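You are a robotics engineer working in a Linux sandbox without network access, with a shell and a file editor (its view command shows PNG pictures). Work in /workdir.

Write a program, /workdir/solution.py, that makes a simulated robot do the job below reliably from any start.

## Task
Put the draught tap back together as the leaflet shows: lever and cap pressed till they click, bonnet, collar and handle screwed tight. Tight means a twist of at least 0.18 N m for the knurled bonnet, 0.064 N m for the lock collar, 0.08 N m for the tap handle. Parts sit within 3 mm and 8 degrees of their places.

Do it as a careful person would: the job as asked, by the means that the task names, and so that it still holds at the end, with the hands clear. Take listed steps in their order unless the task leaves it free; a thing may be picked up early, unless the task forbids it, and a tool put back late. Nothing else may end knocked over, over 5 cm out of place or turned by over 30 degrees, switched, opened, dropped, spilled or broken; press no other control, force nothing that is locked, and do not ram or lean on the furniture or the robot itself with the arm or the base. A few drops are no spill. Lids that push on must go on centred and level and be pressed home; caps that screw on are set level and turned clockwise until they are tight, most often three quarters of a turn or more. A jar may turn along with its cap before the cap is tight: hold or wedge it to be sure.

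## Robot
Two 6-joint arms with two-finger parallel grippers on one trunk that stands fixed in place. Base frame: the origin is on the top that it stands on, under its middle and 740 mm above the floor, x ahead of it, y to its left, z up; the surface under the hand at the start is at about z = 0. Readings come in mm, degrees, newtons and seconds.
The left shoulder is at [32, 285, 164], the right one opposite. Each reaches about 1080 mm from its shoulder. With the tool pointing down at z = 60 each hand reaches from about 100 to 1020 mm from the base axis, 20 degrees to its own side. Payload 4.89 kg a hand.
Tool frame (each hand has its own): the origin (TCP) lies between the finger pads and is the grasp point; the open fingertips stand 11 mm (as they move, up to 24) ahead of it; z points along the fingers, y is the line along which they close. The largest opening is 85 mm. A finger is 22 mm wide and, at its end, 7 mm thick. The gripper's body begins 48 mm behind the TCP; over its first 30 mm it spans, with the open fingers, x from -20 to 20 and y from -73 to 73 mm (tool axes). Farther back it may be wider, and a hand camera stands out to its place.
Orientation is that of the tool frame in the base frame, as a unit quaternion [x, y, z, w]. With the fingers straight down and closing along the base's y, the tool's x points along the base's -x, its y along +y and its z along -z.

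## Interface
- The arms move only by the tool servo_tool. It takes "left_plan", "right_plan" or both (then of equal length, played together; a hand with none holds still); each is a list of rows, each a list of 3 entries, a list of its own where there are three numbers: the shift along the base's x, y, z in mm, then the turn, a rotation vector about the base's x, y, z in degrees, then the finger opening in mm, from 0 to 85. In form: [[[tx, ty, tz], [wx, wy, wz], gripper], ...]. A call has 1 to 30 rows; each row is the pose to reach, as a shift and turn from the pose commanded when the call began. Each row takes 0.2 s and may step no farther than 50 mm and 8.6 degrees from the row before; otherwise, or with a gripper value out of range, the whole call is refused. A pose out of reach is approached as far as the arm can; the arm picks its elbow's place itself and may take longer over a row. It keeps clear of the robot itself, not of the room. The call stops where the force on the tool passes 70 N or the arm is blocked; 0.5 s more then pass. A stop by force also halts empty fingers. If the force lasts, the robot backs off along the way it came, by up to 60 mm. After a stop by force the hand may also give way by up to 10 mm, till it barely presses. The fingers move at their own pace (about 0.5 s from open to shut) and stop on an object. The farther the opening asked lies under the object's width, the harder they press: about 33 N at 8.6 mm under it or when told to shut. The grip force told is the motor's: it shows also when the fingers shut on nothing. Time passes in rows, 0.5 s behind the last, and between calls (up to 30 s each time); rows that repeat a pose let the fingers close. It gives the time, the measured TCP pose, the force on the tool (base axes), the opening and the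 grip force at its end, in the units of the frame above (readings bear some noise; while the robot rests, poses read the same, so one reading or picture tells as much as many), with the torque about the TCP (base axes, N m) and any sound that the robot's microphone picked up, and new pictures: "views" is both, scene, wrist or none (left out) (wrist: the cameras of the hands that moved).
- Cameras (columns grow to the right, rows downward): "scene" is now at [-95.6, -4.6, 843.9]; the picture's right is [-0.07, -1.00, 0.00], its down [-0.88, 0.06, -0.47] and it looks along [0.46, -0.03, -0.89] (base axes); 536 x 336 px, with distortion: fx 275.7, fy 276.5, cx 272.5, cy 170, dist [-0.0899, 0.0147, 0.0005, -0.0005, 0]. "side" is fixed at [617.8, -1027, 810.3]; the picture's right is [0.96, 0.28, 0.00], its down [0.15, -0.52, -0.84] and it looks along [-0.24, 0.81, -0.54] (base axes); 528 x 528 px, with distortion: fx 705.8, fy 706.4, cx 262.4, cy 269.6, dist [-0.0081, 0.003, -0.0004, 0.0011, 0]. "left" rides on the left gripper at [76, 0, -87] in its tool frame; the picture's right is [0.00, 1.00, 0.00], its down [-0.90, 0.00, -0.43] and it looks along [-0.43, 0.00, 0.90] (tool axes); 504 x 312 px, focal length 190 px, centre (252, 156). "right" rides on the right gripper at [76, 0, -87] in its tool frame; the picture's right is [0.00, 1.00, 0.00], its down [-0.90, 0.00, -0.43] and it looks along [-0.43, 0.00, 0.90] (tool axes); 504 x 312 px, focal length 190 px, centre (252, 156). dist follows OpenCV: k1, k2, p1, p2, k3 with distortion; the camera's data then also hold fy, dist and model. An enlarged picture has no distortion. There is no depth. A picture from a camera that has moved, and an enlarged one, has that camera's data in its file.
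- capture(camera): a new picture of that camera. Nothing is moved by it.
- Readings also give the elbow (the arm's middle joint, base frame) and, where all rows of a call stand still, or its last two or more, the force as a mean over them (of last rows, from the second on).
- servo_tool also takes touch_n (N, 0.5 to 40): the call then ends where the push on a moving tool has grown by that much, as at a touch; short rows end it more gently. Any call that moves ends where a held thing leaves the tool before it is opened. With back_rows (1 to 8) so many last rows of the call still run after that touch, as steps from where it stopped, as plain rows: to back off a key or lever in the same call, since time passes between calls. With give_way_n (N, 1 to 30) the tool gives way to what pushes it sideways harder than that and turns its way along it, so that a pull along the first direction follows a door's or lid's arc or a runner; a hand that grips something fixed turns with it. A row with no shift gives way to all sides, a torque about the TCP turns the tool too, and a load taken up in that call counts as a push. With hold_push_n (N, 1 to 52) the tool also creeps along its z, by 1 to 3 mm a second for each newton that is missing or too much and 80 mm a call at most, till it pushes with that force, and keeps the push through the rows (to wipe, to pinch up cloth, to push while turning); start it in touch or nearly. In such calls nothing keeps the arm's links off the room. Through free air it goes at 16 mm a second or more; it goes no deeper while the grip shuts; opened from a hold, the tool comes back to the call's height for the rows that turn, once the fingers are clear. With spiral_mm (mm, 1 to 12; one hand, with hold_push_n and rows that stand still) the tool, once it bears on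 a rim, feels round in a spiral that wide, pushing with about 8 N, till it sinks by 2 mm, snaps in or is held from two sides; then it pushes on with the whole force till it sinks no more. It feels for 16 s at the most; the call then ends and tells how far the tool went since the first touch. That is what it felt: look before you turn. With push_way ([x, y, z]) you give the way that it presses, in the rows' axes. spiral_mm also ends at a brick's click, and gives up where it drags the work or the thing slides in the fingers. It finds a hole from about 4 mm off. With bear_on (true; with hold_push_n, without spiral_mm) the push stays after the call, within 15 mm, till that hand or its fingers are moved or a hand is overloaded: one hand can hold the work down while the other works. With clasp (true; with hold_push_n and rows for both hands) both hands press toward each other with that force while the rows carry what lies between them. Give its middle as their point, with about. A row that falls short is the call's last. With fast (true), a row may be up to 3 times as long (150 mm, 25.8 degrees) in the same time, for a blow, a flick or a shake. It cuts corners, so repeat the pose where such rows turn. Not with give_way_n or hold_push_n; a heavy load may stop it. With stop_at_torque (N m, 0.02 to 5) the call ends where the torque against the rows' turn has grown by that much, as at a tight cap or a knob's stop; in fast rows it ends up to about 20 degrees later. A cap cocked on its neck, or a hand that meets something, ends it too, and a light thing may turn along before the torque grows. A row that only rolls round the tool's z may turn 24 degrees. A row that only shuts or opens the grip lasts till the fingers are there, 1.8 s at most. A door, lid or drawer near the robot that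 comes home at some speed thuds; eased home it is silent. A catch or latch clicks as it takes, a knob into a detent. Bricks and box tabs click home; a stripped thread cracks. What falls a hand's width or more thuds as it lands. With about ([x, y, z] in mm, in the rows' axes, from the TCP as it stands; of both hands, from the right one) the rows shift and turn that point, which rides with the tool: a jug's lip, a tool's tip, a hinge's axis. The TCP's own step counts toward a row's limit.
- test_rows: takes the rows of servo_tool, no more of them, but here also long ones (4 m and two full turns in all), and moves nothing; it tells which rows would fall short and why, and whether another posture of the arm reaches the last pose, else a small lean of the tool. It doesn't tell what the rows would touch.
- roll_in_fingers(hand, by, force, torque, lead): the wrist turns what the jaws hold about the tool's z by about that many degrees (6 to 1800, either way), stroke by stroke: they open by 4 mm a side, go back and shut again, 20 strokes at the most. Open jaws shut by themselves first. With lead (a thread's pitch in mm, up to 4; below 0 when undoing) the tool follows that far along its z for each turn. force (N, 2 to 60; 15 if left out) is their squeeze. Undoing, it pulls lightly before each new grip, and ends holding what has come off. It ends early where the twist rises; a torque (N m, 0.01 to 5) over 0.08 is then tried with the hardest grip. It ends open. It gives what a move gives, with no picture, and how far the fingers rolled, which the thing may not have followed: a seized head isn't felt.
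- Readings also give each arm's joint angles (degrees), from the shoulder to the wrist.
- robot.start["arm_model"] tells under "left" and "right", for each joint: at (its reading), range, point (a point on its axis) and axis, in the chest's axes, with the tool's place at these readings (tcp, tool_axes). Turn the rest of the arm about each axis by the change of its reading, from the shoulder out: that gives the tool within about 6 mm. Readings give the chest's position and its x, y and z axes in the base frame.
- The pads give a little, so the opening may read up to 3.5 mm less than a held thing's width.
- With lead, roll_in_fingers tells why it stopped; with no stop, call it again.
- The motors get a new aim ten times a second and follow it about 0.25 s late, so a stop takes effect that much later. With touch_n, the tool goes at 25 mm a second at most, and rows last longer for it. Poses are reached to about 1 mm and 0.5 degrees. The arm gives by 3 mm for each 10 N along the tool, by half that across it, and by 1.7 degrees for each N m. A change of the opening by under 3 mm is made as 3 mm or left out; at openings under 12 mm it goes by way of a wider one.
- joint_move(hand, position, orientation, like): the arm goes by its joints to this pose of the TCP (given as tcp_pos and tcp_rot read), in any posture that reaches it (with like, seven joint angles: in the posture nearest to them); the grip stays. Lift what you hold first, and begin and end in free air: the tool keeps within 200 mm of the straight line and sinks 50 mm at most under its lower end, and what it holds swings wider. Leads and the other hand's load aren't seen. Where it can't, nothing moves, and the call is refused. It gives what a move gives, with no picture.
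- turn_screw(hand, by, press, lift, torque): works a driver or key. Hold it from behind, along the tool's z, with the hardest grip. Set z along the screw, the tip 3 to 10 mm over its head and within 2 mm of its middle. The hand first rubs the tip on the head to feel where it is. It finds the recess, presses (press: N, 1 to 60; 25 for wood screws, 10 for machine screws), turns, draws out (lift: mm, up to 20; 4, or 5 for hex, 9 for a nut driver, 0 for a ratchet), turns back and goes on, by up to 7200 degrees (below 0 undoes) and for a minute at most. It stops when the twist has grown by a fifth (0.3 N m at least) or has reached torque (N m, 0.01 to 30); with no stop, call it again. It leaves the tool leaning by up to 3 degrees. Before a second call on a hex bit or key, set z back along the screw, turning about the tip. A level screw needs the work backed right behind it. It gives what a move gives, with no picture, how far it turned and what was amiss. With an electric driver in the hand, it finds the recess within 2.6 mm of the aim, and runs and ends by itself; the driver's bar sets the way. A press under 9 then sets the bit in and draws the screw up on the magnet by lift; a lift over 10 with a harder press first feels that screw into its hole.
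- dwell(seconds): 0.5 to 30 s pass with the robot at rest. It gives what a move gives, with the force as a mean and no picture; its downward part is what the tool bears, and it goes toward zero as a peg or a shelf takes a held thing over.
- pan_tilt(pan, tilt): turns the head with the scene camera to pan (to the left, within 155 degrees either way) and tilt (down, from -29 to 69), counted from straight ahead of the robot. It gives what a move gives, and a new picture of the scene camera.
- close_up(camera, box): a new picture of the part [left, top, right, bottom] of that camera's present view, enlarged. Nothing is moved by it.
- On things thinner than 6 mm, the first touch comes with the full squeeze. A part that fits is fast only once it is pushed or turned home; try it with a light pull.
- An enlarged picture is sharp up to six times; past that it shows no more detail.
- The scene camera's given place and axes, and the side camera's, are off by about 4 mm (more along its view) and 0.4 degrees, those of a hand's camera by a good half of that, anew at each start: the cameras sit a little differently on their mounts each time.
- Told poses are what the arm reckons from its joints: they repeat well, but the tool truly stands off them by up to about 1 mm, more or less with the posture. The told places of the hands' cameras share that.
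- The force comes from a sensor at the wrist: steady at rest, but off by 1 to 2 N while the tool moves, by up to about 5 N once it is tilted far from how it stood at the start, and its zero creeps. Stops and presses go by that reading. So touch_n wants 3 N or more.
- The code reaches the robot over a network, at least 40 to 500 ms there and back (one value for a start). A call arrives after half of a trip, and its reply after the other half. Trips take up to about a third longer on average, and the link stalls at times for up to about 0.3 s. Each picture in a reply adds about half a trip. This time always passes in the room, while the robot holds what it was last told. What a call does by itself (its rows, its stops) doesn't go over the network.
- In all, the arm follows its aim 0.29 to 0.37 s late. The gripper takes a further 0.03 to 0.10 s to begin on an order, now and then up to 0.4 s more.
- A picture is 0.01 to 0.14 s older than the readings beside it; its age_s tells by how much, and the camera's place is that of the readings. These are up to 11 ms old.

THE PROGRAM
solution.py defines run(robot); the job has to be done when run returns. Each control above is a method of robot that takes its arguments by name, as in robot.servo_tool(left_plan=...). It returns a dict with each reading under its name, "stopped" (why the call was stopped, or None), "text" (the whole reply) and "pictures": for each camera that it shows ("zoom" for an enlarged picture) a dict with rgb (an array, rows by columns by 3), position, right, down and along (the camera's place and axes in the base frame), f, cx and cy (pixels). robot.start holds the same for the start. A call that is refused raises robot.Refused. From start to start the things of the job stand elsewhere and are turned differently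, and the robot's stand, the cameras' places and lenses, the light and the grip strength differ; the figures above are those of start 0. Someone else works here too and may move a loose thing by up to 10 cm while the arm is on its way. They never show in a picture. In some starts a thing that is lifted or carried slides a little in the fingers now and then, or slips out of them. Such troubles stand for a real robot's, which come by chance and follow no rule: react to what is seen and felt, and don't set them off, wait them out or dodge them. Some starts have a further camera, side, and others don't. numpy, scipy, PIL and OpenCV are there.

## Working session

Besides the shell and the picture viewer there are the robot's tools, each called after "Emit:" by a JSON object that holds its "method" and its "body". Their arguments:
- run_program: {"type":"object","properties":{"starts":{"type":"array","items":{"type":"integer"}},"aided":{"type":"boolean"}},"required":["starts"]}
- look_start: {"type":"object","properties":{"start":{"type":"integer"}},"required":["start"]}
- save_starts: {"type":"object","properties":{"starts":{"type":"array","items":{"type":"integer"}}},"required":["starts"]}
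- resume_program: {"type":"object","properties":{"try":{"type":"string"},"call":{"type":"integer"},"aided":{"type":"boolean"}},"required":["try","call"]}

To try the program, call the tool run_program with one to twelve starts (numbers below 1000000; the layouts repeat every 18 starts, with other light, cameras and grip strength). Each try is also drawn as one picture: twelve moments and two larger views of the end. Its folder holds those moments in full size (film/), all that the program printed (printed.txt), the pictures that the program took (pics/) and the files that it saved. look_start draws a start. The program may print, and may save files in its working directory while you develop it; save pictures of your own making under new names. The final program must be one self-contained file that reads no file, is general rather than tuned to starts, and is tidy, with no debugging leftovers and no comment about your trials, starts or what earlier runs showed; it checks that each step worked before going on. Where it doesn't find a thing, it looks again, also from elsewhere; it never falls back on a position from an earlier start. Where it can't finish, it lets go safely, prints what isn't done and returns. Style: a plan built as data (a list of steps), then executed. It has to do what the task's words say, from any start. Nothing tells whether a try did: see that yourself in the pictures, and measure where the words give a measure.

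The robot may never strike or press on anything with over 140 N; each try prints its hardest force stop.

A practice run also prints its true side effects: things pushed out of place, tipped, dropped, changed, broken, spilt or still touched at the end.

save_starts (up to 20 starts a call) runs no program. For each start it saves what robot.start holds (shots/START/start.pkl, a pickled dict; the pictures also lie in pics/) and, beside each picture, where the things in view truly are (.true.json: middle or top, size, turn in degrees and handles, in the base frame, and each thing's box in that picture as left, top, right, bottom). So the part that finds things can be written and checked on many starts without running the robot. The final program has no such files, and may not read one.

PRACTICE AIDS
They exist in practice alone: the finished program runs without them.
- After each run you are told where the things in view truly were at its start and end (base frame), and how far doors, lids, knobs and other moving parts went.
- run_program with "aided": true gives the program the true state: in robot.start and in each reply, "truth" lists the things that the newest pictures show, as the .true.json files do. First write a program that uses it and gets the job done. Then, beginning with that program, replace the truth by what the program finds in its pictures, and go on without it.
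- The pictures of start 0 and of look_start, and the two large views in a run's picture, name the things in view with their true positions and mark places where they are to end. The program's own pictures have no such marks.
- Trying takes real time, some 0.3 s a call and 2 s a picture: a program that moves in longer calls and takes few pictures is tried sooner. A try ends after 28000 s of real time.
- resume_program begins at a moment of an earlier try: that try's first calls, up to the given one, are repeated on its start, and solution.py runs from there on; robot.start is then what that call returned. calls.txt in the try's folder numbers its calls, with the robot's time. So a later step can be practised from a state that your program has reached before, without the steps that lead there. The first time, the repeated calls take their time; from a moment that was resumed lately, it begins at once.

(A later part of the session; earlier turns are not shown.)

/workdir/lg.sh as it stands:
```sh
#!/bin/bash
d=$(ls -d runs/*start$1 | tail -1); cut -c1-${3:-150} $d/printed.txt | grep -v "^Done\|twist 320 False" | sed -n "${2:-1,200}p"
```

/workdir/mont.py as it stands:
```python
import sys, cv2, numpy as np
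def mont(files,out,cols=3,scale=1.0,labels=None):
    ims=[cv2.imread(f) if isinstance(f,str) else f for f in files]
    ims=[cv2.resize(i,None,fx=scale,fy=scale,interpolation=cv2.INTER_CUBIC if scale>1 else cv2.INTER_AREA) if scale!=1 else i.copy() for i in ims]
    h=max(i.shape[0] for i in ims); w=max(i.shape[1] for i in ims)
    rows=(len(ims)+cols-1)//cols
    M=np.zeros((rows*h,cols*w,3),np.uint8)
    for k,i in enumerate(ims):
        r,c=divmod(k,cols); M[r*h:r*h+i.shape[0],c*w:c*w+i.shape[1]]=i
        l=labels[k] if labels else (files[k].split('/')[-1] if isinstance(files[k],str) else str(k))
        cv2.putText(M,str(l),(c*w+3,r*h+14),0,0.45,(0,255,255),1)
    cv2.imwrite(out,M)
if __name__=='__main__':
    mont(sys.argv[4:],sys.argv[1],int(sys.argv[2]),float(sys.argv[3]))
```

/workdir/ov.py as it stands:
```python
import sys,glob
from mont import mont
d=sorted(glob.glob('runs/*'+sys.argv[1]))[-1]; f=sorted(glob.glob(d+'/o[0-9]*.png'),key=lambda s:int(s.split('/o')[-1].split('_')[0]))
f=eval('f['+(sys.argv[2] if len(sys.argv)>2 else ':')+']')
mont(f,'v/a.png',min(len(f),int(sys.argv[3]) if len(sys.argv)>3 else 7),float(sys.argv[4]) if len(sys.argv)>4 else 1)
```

```bash
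cd /workdir && for s in 20 36; do echo "== $s"; ./lg.sh $s | grep -v "pick_out\|pin_down\|neck\|survey\|twist.*False h [-0-9.]* F.*xx" | sed 's/ F \[/[/; s/ gf .*//' | head -62 | grep -v "push 4 False" ; done; echo == 37; ./lg.sh 37 1,32 190 | grep -v "neck\|survey"
```

```text
== 20
[64 t92] took right yaw 210 lean 0 [-0.37 -0.   27.77][-0.3  0.   1. ] Tz -0.01 w 17.2
[67 t95] in_fingers shift [ 0.   -0.   -0.13] lean 0.0 score 0.45
[67 t95]    true-est [-0.25  0.32 -0.04] tilt 0
[69 t100]   push 3.5 True h -3.24 [ 0.4 -0.8  0.6] Tz 0.01 w 17.2
[69 t100] set on -3.24 (rest -4.0) off [0.65 0.11][ 0.4 -0.8  0.6] Tz 0.01 w 17.2
[74 t104] on_tap 0.79 true (array([325., -30., 104.]), 0, -59.0) score 0.47 off [0.49 0.48] slant 0.1
[85 t121] took right yaw 61 lean 97 [-30.33  -0.    15.89][-0.1 -0.6 -0.7] Tz -0.03 w 8.4
[90 t132] put down [145.8 -82.8  54.6]
[102 t154] took right yaw -30 lean -45 [17.53  0.   48.04][ 0.4  1.1 -2.8] Tz 0.06 w 8.4
[105 t158] in_fingers shift [ 0.73 -0.    0.73] lean 0.0 score 0.45
[105 t158]    true-est [0.07 0.03 0.03] tilt 0
[107 t164]   push 3.5 True h -7.73 [-1.2  0.6  2.8] Tz 0.04 w 8.4
[107 t164] set on -7.73 (rest -7.0) off [-0.55  0.24][-1.2  0.6  2.8] Tz 0.04 w 8.4
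[109 t170]    ! servo_tool heard: snap
[109 t170]   push 17 False h -21.89 heard: snap[-1.6 -1.6 15.2] Tz 0.05 w 8.4
[114 t177] on_tap -0.54 true (array([325., -30., 123.]), 1, 144.0) score 0.46 off [0.36 0.15] slant 0.8
[124 t191] took right yaw -90 lean 0 [ 0.31  0.   28.3 ][-0.7 -1.   0.4] Tz -0.01 w 17.2
[127 t193] in_fingers shift [-0.    0.    0.42] lean 0.0 score 0.43
[127 t193]    true-est [-0.07  0.61  0.28] tilt 0
[129 t201]   push 3.5 True h -3.62 heard: snap[0.3 0.  0.6] Tz 0.01 w 17.2
[129 t201] set on -3.62 (rest -3.0) off [-0.01  0.15][0.3 0.  0.6] Tz 0.01 w 17.2
[134 t205] on_tap 0.03 true (array([325., -30., 120.]), 0, -33.0) score 0.46 off [-0.03  0.55] slant 0.4
[144 t218] took right yaw -105 lean 0 [-0.59 -0.   25.6 ][ 0.  -0.3 -0.8] Tz -0.02 w 29.2
[149 t229] in_fingers shift [-0.01 -0.    3.46] lean 0.0 score 0.44
[149 t229]    true-est [-0.39  0.24  0.54] tilt 0
[151 t236]   push 3.5 True h -2.16 heard: snap[-0.4 -0.7  0.2] Tz 0.01 w 29.2
[151 t236] set on -2.16 (rest -2.5) off [ 0.28 -0.01][-0.4 -0.7  0.2] Tz 0.01 w 29.2
[177 t298]   twist 14 True h -8.9[-0.1 -0.2  0.1] Tz -0.24 w 29.6
[181 t304]   twist 17 True h -9.4[ 0.2 -0.7  0.1] Tz -0.16 w 29.6
[182 t306]   twist 12 False h -9.5[0.6 0.5 0.1] Tz 0.18 w 29.6
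[187 t311] on_tap -0.52 true (array([325., -30., 118.]), 0, 142.0) score 0.52 off [ 0.   -0.04] slant 0.2
[197 t323] took right yaw 195 lean 0 [-0.24  0.   25.46][ 0.3  0.3 -0.6] Tz -0.01 w 19.5
[200 t326] in_fingers shift [ 0.    0.   -0.36] lean 0.0 score 0.51
[200 t326]    true-est [-0.08  0.13  0.5 ] tilt 0
[202 t331]   push 3.5 True h 16.80 heard: snap[-0.6 -0.5  0.8] Tz 0.01 w 19.1
[202 t331] set on 16.80 (rest 16.8) off [ 0.23 -0.3 ][-0.6 -0.5  0.8] Tz 0.01 w 19.1
[224 t385]   twist 169 True h 11.1[ 0.  -1.7  0.4] Tz -0.06 w 19.1
[228 t391]   twist 6 True h 10.6[ 0.  -1.4  0.6] Tz -0.10 w 19.9
[229 t392]   twist 12 False h 10.6[-0.5  0.2  0.7] Tz 0.13 w 19.9
[234 t397] on_tap -0.53 true (array([325., -30., 134.]), 0, 63.0) score 0.56 off [-0.    0.05] slant 0.0
[244 t411] took right yaw 165 lean 0 [-0.01 -0.   78.77][ 1.  -0.6 -0.5] Tz -0.02 w 22.5
[247 t415] in_fingers shift [-0.   -0.    0.82] lean 0.0 score 0.31
[247 t415]    true-est [ 0.53  0.41 -1.79] tilt 0
[249 t420]   push 3.5 True h 25.11 heard: snap[ 0.3 -0.7  1. ] Tz 0.01 w 22.5
[249 t420] set on 25.11 (rest 27.2) off [-0.39 -0.34][ 0.3 -0.7  1. ] Tz 0.01 w 22.5
[275 t484]   twist 108 True h 20.3[-0.6  2.5  0.5] Tz -0.13 w 22.9
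[280 t490]   twist 4 True h 19.3[-1.   0.5  0.5] Tz -0.14 w 22.9
[281 t492]   twist 12 False h 19.2[-0.1 -0.7  0.3] Tz 0.20 w 22.9
[286 t498] on_tap -1.44 true (array([325., -30., 187.]), 0, 27.0) score 0.49 off [-0.62  0.32] slant 0.2
[296 t511] took right yaw 135 lean 0 [ 0.17  0.   27.72][-0.7 -0.5  0.3] Tz -0.02 w 23.5
[299 t514] in_fingers shift [ 0.    0.   -1.34] lean 0.0 score 0.39
[299 t514]    true-est [ 0.5  -0.55  0.07] tilt 0
[301 t520]   push 3.5 False h 109.62 heard: snap[ 0.4 -1.1  0.6] Tz -0.01 w 23.5
[301 t520] set on 109.62 (rest 115.0) off [-0.04  0.16][ 0.4 -1.1  0.6] Tz -0.01 w 23.5
[302 t523]    ! servo_tool heard: snap
== 36
[64 t105] took right yaw 180 lean 0 [-0.24 -0.   28.38][ 0.5  0.4 -0.3] Tz -0.01 w 16.8
[67 t108] in_fingers shift [-0.   -0.    0.39] lean 0.0 score 0.52
[67 t108]    true-est [ 0.2   0.6  -0.67] tilt 0
[69 t114]   push 3.5 True h -4.57 [ 0.6 -0.1  0.8] Tz 0.01 w 16.8
[69 t114] set on -4.57 (rest -4.0) off [ 0.35 -0.38][ 0.6 -0.1  0.8] Tz 0.01 w 16.8
[74 t120] on_tap 0.81 true (array([325., -30., 104.]), 0, -77.0) score 0.66 off [0.12 0.3 ] slant 0.1
[84 t135] took right yaw 186 lean 112 [-37.62   0.     8.84][ 0.5  0.7 -0.2] Tz -0.04 w 8.4
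[89 t146] put down [185.2 -48.   57.5]
[101 t173] took right yaw -60 lean -46 [17.37  0.   47.79][-0.9 -0.9  0. ] Tz -0.17 w 8.4
[104 t178] in_fingers shift [1.2  0.   1.18] lean 0.0 score 0.50
[104 t178]    true-est [-0.68  0.46 -0.42] tilt 1
[106 t184]   push 3.5 True h -7.69 [1.5 0.9 2.6] Tz -0.17 w 8.4
[106 t184] set on -7.69 (rest -7.0) off [ 0.03 -0.89][1.5 0.9 2.6] Tz -0.17 w 8.4
[108 t191]    ! servo_tool heard: snap
[108 t191]   push 17 False h -20.92 heard: snap[-0.5 -0.4 23. ] Tz -0.23 w 8.4
[113 t199] on_tap -0.81 true (array([325., -30., 123.]), 1, 144.0) score 0.56 off [ 0.25 -0.25] slant 0.8
[123 t214] took right yaw -105 lean -0 [-0.11  0.   28.39][0.6 0.2 0.3] Tz -0.02 w 17.2
[126 t218] in_fingers shift [0.   0.   0.27] lean 0.0 score 0.54
[126 t218]    true-est [-0.48  0.45  0.24] tilt 0
[128 t226]   push 3.5 True h -3.36 heard: snap[0.5 0.1 1.3] Tz 0.02 w 17.2
[128 t226] set on -3.36 (rest -3.0) off [ 0.52 -0.27][0.5 0.1 1.3] Tz 0.02 w 17.2
[133 t231] on_tap -0.36 true (array([325., -30., 120.]), 0, -174.0) score 0.38 off [0.08 0.  ] slant 0.0
[143 t249] took right yaw -120 lean -30 [ 7.3  -0.   27.09][ 0.2 -0.5 -0.3] Tz -0.03 w 30.0
[148 t259] put down [179.7 -32.7  56.5]
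[158 t274] took right yaw -105 lean 0 [ 0.12  0.   25.34][ 0.4  0.3 -0.5] Tz -0.02 w 30.0
[163 t286] in_fingers shift [ 0.    0.   -0.05] lean 0.0 score 0.51
[163 t286]    true-est [-0.83  0.28  0.81] tilt 0
[165 t294]   push 3.5 True h -2.69 heard: snap[-0.1 -0.1  0.7] Tz 0.00 w 30.0
[165 t294] set on -2.69 (rest -2.5) off [ 0.14 -0.07][-0.1 -0.1  0.7] Tz 0.00 w 30.0
[190 t360]   twist 14 True h -9.0[0.4 0.6 0.8] Tz -0.17 w 29.6
[194 t365]   twist 1 True h -9.3[-0.3  0.9  0.5] Tz -0.13 w 30.0
[195 t367]   twist 12 False h -9.3[0.2 0.8 0.8] Tz 0.19 w 29.6
[200 t372] on_tap -0.85 true (array([325., -30., 118.]), 0, 61.0) score 0.62 off [-0.1   0.17] slant 0.6
[213 t398] took left yaw 0 lean 0 [ 0.34 -0.   26.19][-0.3 -0.4 -0.4] Tz -0.03 w 19.6
[216 t404] in_fingers shift [-0.    0.    0.53] lean 0.0 score 0.61
[216 t404]    true-est [ 0.35 -0.71 -1.02] tilt 0
[218 t410]   push 3.5 True h 14.78 [-2.   1.1 -0.6] Tz 0.00 w 19.6
[218 t410] set on 14.78 (rest 16.8) off [0.35 0.43][-2.   1.1 -0.6] Tz 0.00 w 19.6
[240 t469]   twist 164 True h 11.7[ 2.9 -3.1 -0.6] Tz -0.10 w 19.6
[245 t477]   twist 4 True h 10.7[ 0.4 -0.8 -0.6] Tz -0.12 w 20.0
[246 t479]   twist 12 False h 10.6[-0.1 -0.8 -0.2] Tz 0.16 w 20.0
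[251 t484] on_tap -0.56 true (array([325., -30., 134.]), 0, 12.0) score 0.72 off [-0.03  0.03] slant 0.0
[264 t510] took right yaw -135 lean 0 [-0.81  0.   79.02][-0.4  0.3 -0.1] Tz -0.01 w 22.8
[269 t522] in_fingers shift [-0.    0.    0.76] lean 0.0 score 0.40
[269 t522]    true-est [ 0.09  0.02 -0.88] tilt 0
[271 t528]   push 3.5 True h 26.12 heard: snap[-0.4  0.6  0.8] Tz 0.01 w 22.8
[271 t528] set on 26.12 (rest 27.2) off [ 0.48 -0.19][-0.4  0.6  0.8] Tz 0.01 w 22.8
[297 t596]   twist 104 True h 20.0[0.2 0.6 0.5] Tz -0.09 w 22.8
[301 t603]   twist 9 True h 19.4[0.1 0.1 0.7] Tz -0.10 w 22.8
[302 t605]   twist 12 False h 19.3[-0.1 -0.2  0.5] Tz 0.25 w 22.8
[307 t612] on_tap -0.48 true (array([325., -30., 186.]), 0, 13.0) score 0.53 off [0.37 0.07] slant 0.1
[317 t628] took right yaw 195 lean -0 [-0.56 -0.   27.71][0.  0.5 0.3] Tz -0.01 w 24.0
[320 t632] in_fingers shift [0.   0.   0.04] lean 0.0 score 0.49
[320 t632]    true-est [ 0.18  0.26 -0.3 ] tilt 0
[322 t638]   push 3.5 False h 109.65 heard: snap[0.  0.7 0.8] Tz -0.01 w 24.0
== 37
[62 t102] pick_out ball seat [195.58 119.38   0.4 ] 28 mid [196.66 117.18   5.72] slant 0.9 yaw -74 score 0.77
[65 t105] pin_down mid [196.23 117.09   5.5 ] slant 0.0 yaw -81 score 0.68
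[69 t112] took left yaw 105 lean -0 [ 0.06 -0.   28.7 ] F [ 0.6 -0.2 -0.6] Tz 0.00 w 16.9 gf 23.8
[72 t114] in_fingers shift [0.   0.   0.17] lean 0.0 score 0.50
[72 t114]    true-est [ 0.01 -0.24  0.62] tilt 0
[73 t117]   push 4 False h -1.78  F [ 0.4  0.3 -0.4] Tz 0.02 w 16.9 gf 23.9
[74 t119]   push 3.5 True h -4.58  F [0.4 0.4 0.4] Tz 0.02 w 16.9 gf 24.1
[74 t119] set on -4.58 (rest -4.0) off [-0.22  0.07] F [0.4 0.4 0.4] Tz 0.02 w 16.9 gf 24.1
[79 t124] on_tap 1.98 true (array([275.,  70., 104.]), 0, 67.0) score 0.65 off [0.4  0.22] slant 0.0
[86 t138] pick_out ball lever [  2.32 -46.5    0.4 ] 28 None
[86 t138] scan [  5.29 478.25   9.  ] 11
[89 t142] scan [  2.32 -46.5    9.  ] 10
[93 t148] pick_out ball lever [ 341.26 -131.19   10.4 ] 62 mid [ 361.77 -132.66    8.65] slant 96.2 yaw -116 score 0.24
ball lever: no hand can get at the ball lever; trying again
[96 t153] pick_out ball lever [ 361.77 -132.66   10.4 ] 28 mid [ 361.94 -133.11   13.32] slant 96.2 yaw -116 score 0.26
ball lever: no hand can get at the ball lever; trying again
[99 t156] pick_out ball lever [ 361.94 -133.11   10.4 ] 28 mid [ 361.81 -132.93   13.99] slant 96.3 yaw -117 score 0.28
[102 t161] pin_down mid [ 362.46 -131.96   15.78] slant 97.0 yaw -117 score 0.44
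[106 t168] took right yaw -117 lean -127 [33.11  0.    2.26] F [-0.7  0.9 -0.3] Tz 0.07 w 8.3 gf 24.0
[111 t178] put down [ 420.1 -323.3   57.3]
[114 t182] pick_out ball lever [ 420.03 -319.88    0.4 ] 28 mid [ 420.35 -321.42    5.3 ] slant 96.8 yaw -90 score 0.39
[117 t187] pin_down mid [ 420.17 -322.99    5.78] slant 97.0 yaw -90 score 0.42
[121 t195] took right yaw -90 lean -45 [17.67  0.   48.22] F [ 1.7 -2.7  0. ] Tz 0.17 w 8.3 gf 23.2
[124 t200] in_fingers shift [1.44 0.   1.45] lean 0.0 score 0.40
[124 t200]    true-est [-0.61  0.25 -0.25] tilt 1
[125 t203]   push 4 False h -4.30  F [-0.1  0.5 -1.2] Tz -0.01 w 8.3 gf 23.6
[126 t206]   push 3.5 True h -9.10  F [ 0.5  0.9 -0.5] Tz -0.04 w 8.3 gf 23.6
[126 t206] set on -9.10 (rest -7.0) off [-0.4  -0.38] F [ 0.5  0.9 -0.5] Tz -0.04 w 8.3 gf 23.6
[128 t212]    ! servo_tool heard: snap
```

```bash
cd /workdir && python ov.py 031_start37 "4:24" 7 1
```

```text
(no output)
```

View /workdir/v/a.png

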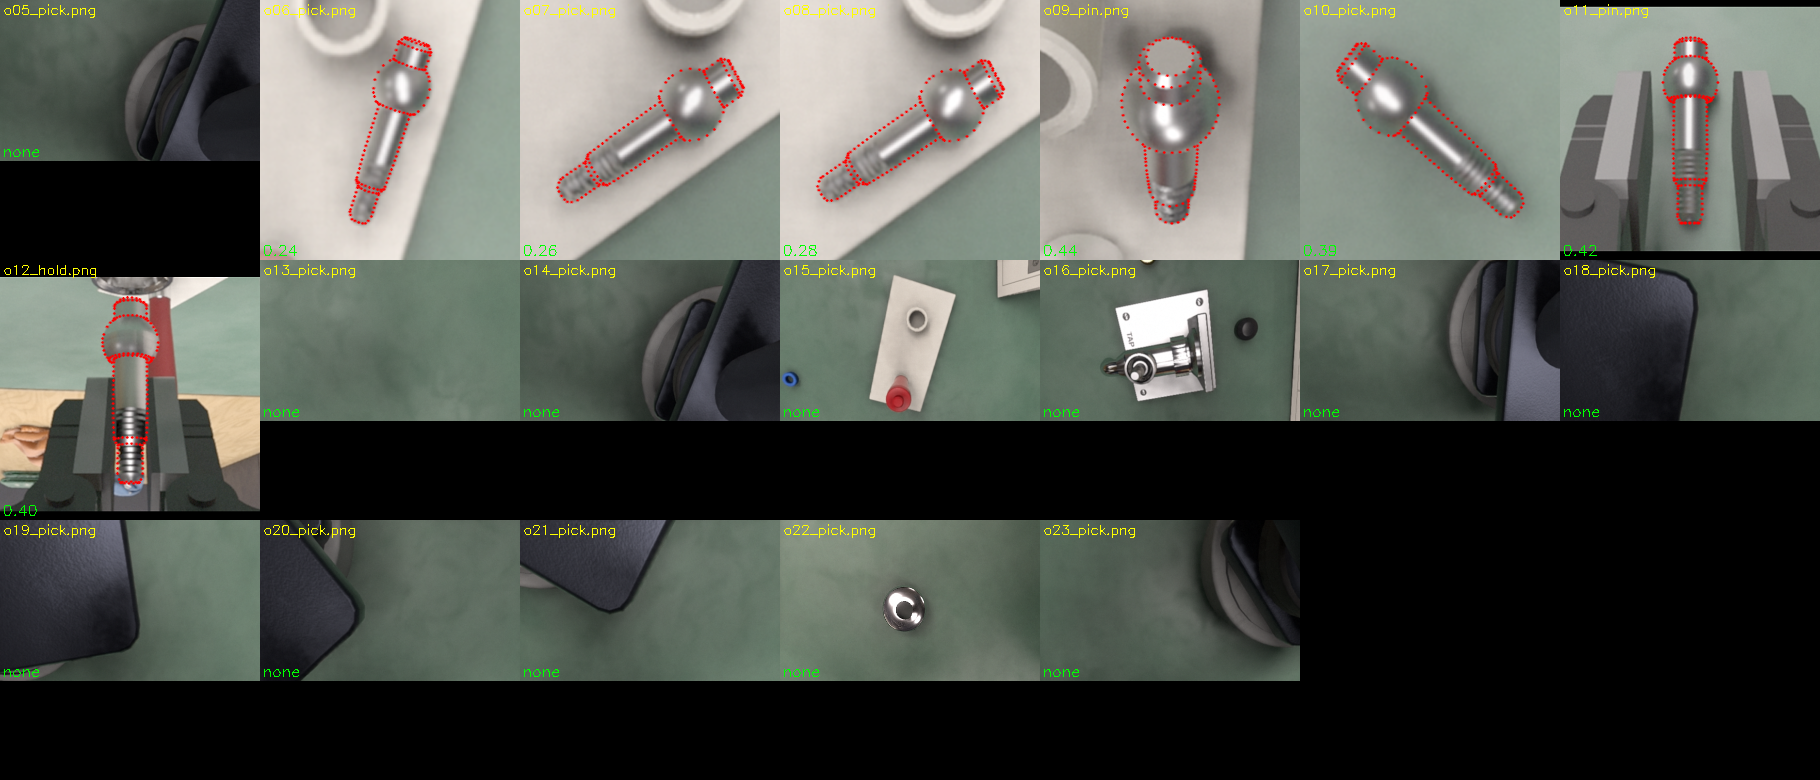

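```bash
cd /workdir && wc -l src/*.py && cat build.sh lg.sh ed.py && cat src/a_base.py src/b_vision.py
```

```text
   64 src/a_base.py
  192 src/b_vision.py
  115 src/c_map.py
  127 src/d_things.py
  202 src/e_hand.py
   70 src/f_sight.py
  461 src/g_job.py
   74 src/z_dev.py
 1305 total
#!/bin/bash
cd /workdir
if [ "$1" = final ]; then cat src/[a-g]_*.py > solution.py; else cat src/[a-g]_*.py src/z_dev.py $2 > solution.py; fi
python -c "import ast;ast.parse(open('solution.py').read())" && wc -l solution.py
#!/bin/bash
d=$(ls -d runs/*start$1 | tail -1); cut -c1-${3:-150} $d/printed.txt | grep -v "^Done\|twist 320 False" | sed -n "${2:-1,200}p"
def sub(f,a,b):
    import glob
    f=glob.glob(f'/workdir/src/{f}_*.py')[0]
    s=open(f).read(); assert s.count(a)==1,(f,a,s.count(a)); open(f,'w').write(s.replace(a,b))
"""Puts a draught tap back together: seat, lever, cup, bonnet, collar, handle and cap, in the leaflet's order.

Lengths are in mm, angles in degrees, forces in N and torques in N m, all in the robot's base frame.
"""
from dataclasses import dataclass
from itertools import product

import cv2
import numpy as np
from scipy.ndimage import gaussian_filter1d
from scipy.optimize import least_squares
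from scipy.spatial.transform import Rotation as Rot

# ---------------------------------------------------------------- geometry

UP = np.array([0., 0., 1.])


def unit(v):
    v = np.asarray(v, float)
    return v / np.maximum(np.linalg.norm(v, axis=-1, keepdims=True), 1e-9)


def across(axis):
    """Two unit vectors square to an axis and to each other."""
    a = unit(np.cross(axis, np.eye(3)[np.argmin(np.abs(axis))]))
    return a, np.cross(axis, a)


def turn(x=0., y=0., z=0.):
    """The matrix of a rotation vector."""
    return Rot.from_rotvec([x, y, z], degrees=True).as_matrix()


def slant(axis):
    """The angle of a direction from the upright."""
    return np.degrees(np.arccos(np.clip(axis[2], -1, 1)))


def bearing(v):
    return np.degrees(np.arctan2(v[1], v[0]))


class Solid:
    """A block, swollen sideways by a radius; with no width and no depth it is a cylinder."""

    def __init__(self, middle, half, radius=0., axes=np.eye(3)):
        self.middle, self.half, self.radius, self.axes = np.array(middle, float), np.array(half, float), radius, axes

    def placed(self, origin, yaw):
        return Solid(origin + turn(z=yaw) @ self.middle, self.half, self.radius, turn(z=yaw) @ self.axes)

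    def distance(self, points):
        q = np.abs((points - self.middle) @ self.axes) - self.half
        side = np.hypot(np.maximum(q[..., 0], 0), np.maximum(q[..., 1], 0)) - self.radius
        side += np.minimum(np.maximum(q[..., 0], q[..., 1]), 0)
        return np.hypot(np.maximum(side, 0), np.maximum(q[..., 2], 0)) + np.minimum(np.maximum(side, q[..., 2]), 0)

    def corners(self):
        ring = [turn(z=a)[0] * self.radius for a in range(0, 360, 30)]
        local = [np.multiply(signs, self.half) + r for signs in product((-1, 1), repeat=3) for r in ring]
        return self.middle + np.array(local) @ self.axes.T


# ---------------------------------------------------------------- vision

FAIR, GOOD = .22, .38   # how well a shape's edges must fit a picture


class View:
    """A picture with its camera; mount is the camera's error (mm and degrees, in its own axes)."""

    def __init__(self, pic, mount=np.zeros(6)):
        self.pic, self.rgb, self.dist = pic, np.ascontiguousarray(pic['rgb']), pic.get('dist')
        told = np.array([pic['right'], pic['down'], pic['along']], float).T
        self.eye = np.array(pic['position'], float) + told @ mount[:3]
        self.axes = told @ Rot.from_rotvec(mount[3:], degrees=True).as_matrix()
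        self.f = np.array([pic['f'], pic.get('fy', pic['f'])], float)
        self.c, self.veils = np.array([pic['cx'], pic['cy']], float), []

    def project(self, points):
        q = (np.asarray(points, float) - self.eye) @ self.axes
        xy = q[..., :2] / np.maximum(q[..., 2:], 1e-3)
        if self.dist is not None:
            r2 = np.minimum((xy ** 2).sum(-1, keepdims=True), 2.5)
            xy = xy * (1 + self.dist[0] * r2 + self.dist[1] * r2 ** 2)
        return self.c + self.f * xy

    def sees(self, points, margin=2):
        uv = self.project(points)
        return ((uv > margin) & (uv < np.array(self.rgb.shape[1::-1]) - margin)).all(-1)

    def sample(self, points):
        uv = (self.project(points) - .5).astype(np.float32)
        return cv2.remap(self.rgb, uv[..., 0], uv[..., 1], cv2.INTER_LINEAR, borderMode=cv2.BORDER_REPLICATE)

    def onto(self, points, origin, normal=UP):
        """Where the lines of sight through the points meet a plane."""
        d = np.asarray(points, float) - self.eye
        return self.eye + d * (((origin - self.eye) @ normal) / (d @ normal))[..., None]


class Shape:
    """A turned part, given by its closed outline of (radius, height), anticlockwise."""

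    def __init__(self, outline, faint=()):
        self.p = np.array(outline, float)
        self.step = np.roll(self.p, -1, 0) - self.p
        self.normal = unit(self.step[:, ::-1] * [1, -1])
        self.sharp = (self.normal * np.roll(self.normal, 1, 0)).sum(1) < .88
        self.sharp[list(faint)] = False
        self.radius, self.low, self.height = self.p[:, 0].max(), self.p[:, 1].min(), self.p[:, 1].max()
        solid = np.zeros((int((self.height - self.low) * 10) + 9, int(self.radius * 10) + 5), np.uint8)
        cv2.fillPoly(solid, [np.round((self.p - [0, self.low - .4]) * 10).astype(np.int32)], 1)
        self.solid = cv2.erode(solid, np.ones((3, 3), np.uint8)) > 0

    def edges(self, base, axis, eye, gap=.6):
        """Points and tangents of the creases and outlines that show from the eye."""
        frame = np.array([*across(axis), axis])
        e = frame @ (eye - base)
        far, toward = np.hypot(e[0], e[1]) + 1e-6, np.arctan2(e[1], e[0])
        offset = self.normal[:, 1] * (e[2] - self.p[:, 1]) - self.normal[:, 0] * self.p[:, 0]
        points, tangents = [], []
        for i, (r, z) in enumerate(self.p):
            t = np.linspace(0, 2 * np.pi, int(2 * np.pi * r / gap), endpoint=False)
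            front = [self.normal[k, 0] * far * np.cos(t - toward) + offset[k] > 0 for k in (i - 1, i)]
            t = t[(front[0] != front[1]) | (self.sharp[i] & front[0])]
            points.append(np.c_[r * np.cos(t), r * np.sin(t), z + 0 * t])
            tangents.append(np.c_[-np.sin(t), np.cos(t), 0 * t])
            if r + self.step[i, 0] / 2 > .5 and abs(offset[i]) < abs(self.normal[i, 0]) * far:
                n = max(1, int(np.linalg.norm(self.step[i]) / gap))
                line = self.p[i] + np.outer((np.arange(n) + .5) / n, self.step[i])
                for t in toward + np.arccos(-offset[i] / (self.normal[i, 0] * far)) * np.array([1, -1]):
                    side = np.array([[np.cos(t), np.sin(t), 0], [0, 0, 1]])
                    points.append(line @ side)
                    tangents.append(np.tile(unit(self.step[i]) @ side, (n, 1)))
        points, tangents = np.vstack(points), np.vstack(tangents)
        ray = points[:, None] + unit(e - points)[:, None] * np.arange(.5, 45, .7)[:, None]
        col = np.minimum(np.hypot(ray[..., 0], ray[..., 1]) * 10 + .5, self.solid.shape[1] - 1).astype(int)
        row = np.clip((ray[..., 2] - self.low + .45) * 10, 0, self.solid.shape[0] - 1).astype(int)
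        shown = ~self.solid[row, col].any(1)
        return base + points[shown] @ frame, tangents[shown] @ frame


class Patch:
    """The edge directions in a picture round a point, on a plane that faces the camera."""

    def __init__(self, view, centre, half, res):
        self.view, self.centre, self.res, self.n = view, np.asarray(centre, float), res, int(half / res)
        self.normal = unit(view.eye - centre)
        self.basis = np.array(across(self.normal))
        ticks = np.arange(-self.n, self.n + 1) * res
        grid = self.centre + np.stack(np.meshgrid(ticks, ticks), -1) @ self.basis
        pixel = np.linalg.norm(view.eye - centre) / view.f[0]
        blur = max(res, .7 * pixel)
        log = cv2.GaussianBlur(np.log(view.sample(grid).astype(np.float32) + 12), (0, 0), blur / res)
        gx, gy = cv2.Sobel(log, -1, 1, 0) * (blur / res / 8), cv2.Sobel(log, -1, 0, 1) * (blur / res / 8)
        size = np.sqrt((gx * gx + gy * gy).mean(2)) + 1e-6
        weight = view.sees(grid) / (size * (size + .04))
        self.field = ((gy * gy - gx * gx).mean(2) * weight, -2 * (gx * gy).mean(2) * weight)

    def flat(self, points):
        return (self.view.onto(points, self.centre, self.normal) - self.centre) @ self.basis.T / self.res

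    def match(self, points, tangents, anchor, reach):
        """Slides model edges over the patch; gives the best score and where the anchor then shows."""
        at = self.flat(points)
        d = self.flat(points + .1 * tangents) - at
        twice, at = 2 * np.arctan2(d[:, 1], d[:, 0]), at - self.flat(anchor)
        m = int(np.abs(at).max()) + 2
        cell, part = np.floor(at).astype(int) + m, at - np.floor(at)
        score = 0
        for field, value in zip(self.field, (np.cos(twice), np.sin(twice))):
            kernel = np.zeros((2 * m + 1, 2 * m + 1), np.float32)
            for dx, dy in np.ndindex(2, 2):
                share = np.abs((1 - dx - part[:, 0]) * (1 - dy - part[:, 1]))
                np.add.at(kernel, (cell[:, 1] + dy, cell[:, 0] + dx), share * value / len(at))
            score = score + cv2.filter2D(field.astype(np.float32), -1, kernel, borderType=cv2.BORDER_CONSTANT)
        k = min(self.n, int(reach / self.res))
        score = score[self.n - k:self.n + k + 1, self.n - k:self.n + k + 1]
        y, x = np.unravel_index(score.argmax(), score.shape)
        return float(score[y, x]), self.centre + (np.array([x, y]) - k) * self.res @ self.basis


def snap(view, points, tangents, reach):
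    """The picture's nearest edge beside each model point: its place, the way across it and its weight."""
    normals = unit(np.cross(tangents, view.eye - points))
    blur = max(.08, .7 * np.linalg.norm(view.eye - points[0]) / view.f[0])
    s = np.arange(-reach - 3 * blur, reach + 3 * blur, .03)
    line = points[:, None] + normals[:, None] * s[:, None]
    log = sum(np.log(view.sample(line + tangents[:, None] * t).astype(np.float32) + 12) for t in (-.25, 0, .25)) / 3
    slope = np.linalg.norm(gaussian_filter1d(log, blur / .03, axis=1, order=1), axis=2) * blur / .03
    strength = slope / (slope + .06) * ((slope >= np.roll(slope, 1, 1)) & (slope > np.roll(slope, -1, 1)))
    best = (strength * np.exp(-(s / reach) ** 2) * (np.abs(s) < reach)).argmax(1)
    each = np.arange(len(points))
    clear = np.all([view.sees(points)] + [veil.distance(points) > 0 for veil in view.veils], axis=0)
    return line[each, best], normals, strength[each, best] * clear


@dataclass
class Pose:
    """A turned part's place: the middle of its base, and its axis from there."""
    base: np.ndarray
    axis: np.ndarray
    score: float = 0.

    def at(self, height):
        return self.base + height * self.axis

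    def out_of(self, pos, rot):
        return Pose(pos + rot @ self.base, rot @ self.axis, self.score)

    def into(self, pos, rot):
        return Pose((self.base - pos) @ rot, self.axis @ rot, self.score)


def match(view, shape, poses, reach, res):
    """Slides each pose across the view to where it fits best; gives them back, best first."""
    middle = (shape.low + shape.height) / 2
    half = reach + np.hypot(shape.radius, shape.height - middle) + 3
    patch, found = Patch(view, poses[0].at(middle), half, res), []
    for pose in poses:
        anchor = pose.at(middle)
        score, seen = patch.match(*shape.edges(pose.base, pose.axis, view.eye), anchor, reach)
        found.append(Pose(pose.base + view.onto(seen, anchor) - anchor, pose.axis, score))
    return sorted(found, key=lambda pose: -pose.score)


def refine(views, shape, pose, spread, frame=np.eye(3)):
    """Fits a pose to the views' edges; spread tells how far it may shift along and turn about the frame's axes."""
    middle, x = (shape.low + shape.height) / 2, np.zeros(6)

    def changed(y):
        axis = turn(*frame @ y[3:]) @ pose.axis
        return pose.at(middle) + frame @ y[:3] - middle * axis, axis

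    for reach in (.8, .5, .3):
        base, axis = changed(x)
        edges = [shape.edges(base, axis, view.eye) for view in views]
        seen = [(points, *snap(view, points, tangents, reach)) for view, (points, tangents) in zip(views, edges)]
        points, found, normals, weight = (np.concatenate(a) for a in zip(*seen))

        def miss(y):
            b, a = changed(y)
            return ((b + Rot.from_rotvec(np.cross(axis, a)).apply(points - base) - found) * normals).sum(1)

        x = least_squares(lambda y: np.r_[miss(y) * weight / .15, 3 * y / spread], x, loss='soft_l1').x
    return Pose(*changed(x), float((weight * np.exp(-(miss(x) / .2) ** 2)).mean()))


def meeting(eyes, points):
    """The point nearest to the lines of sight from the eyes through the points."""
    sideways = [np.eye(3) - np.outer(d, d) for d in unit(np.subtract(points, eyes))]
    return np.linalg.solve(sum(sideways), sum(m @ eye for m, eye in zip(sideways, eyes)))
```

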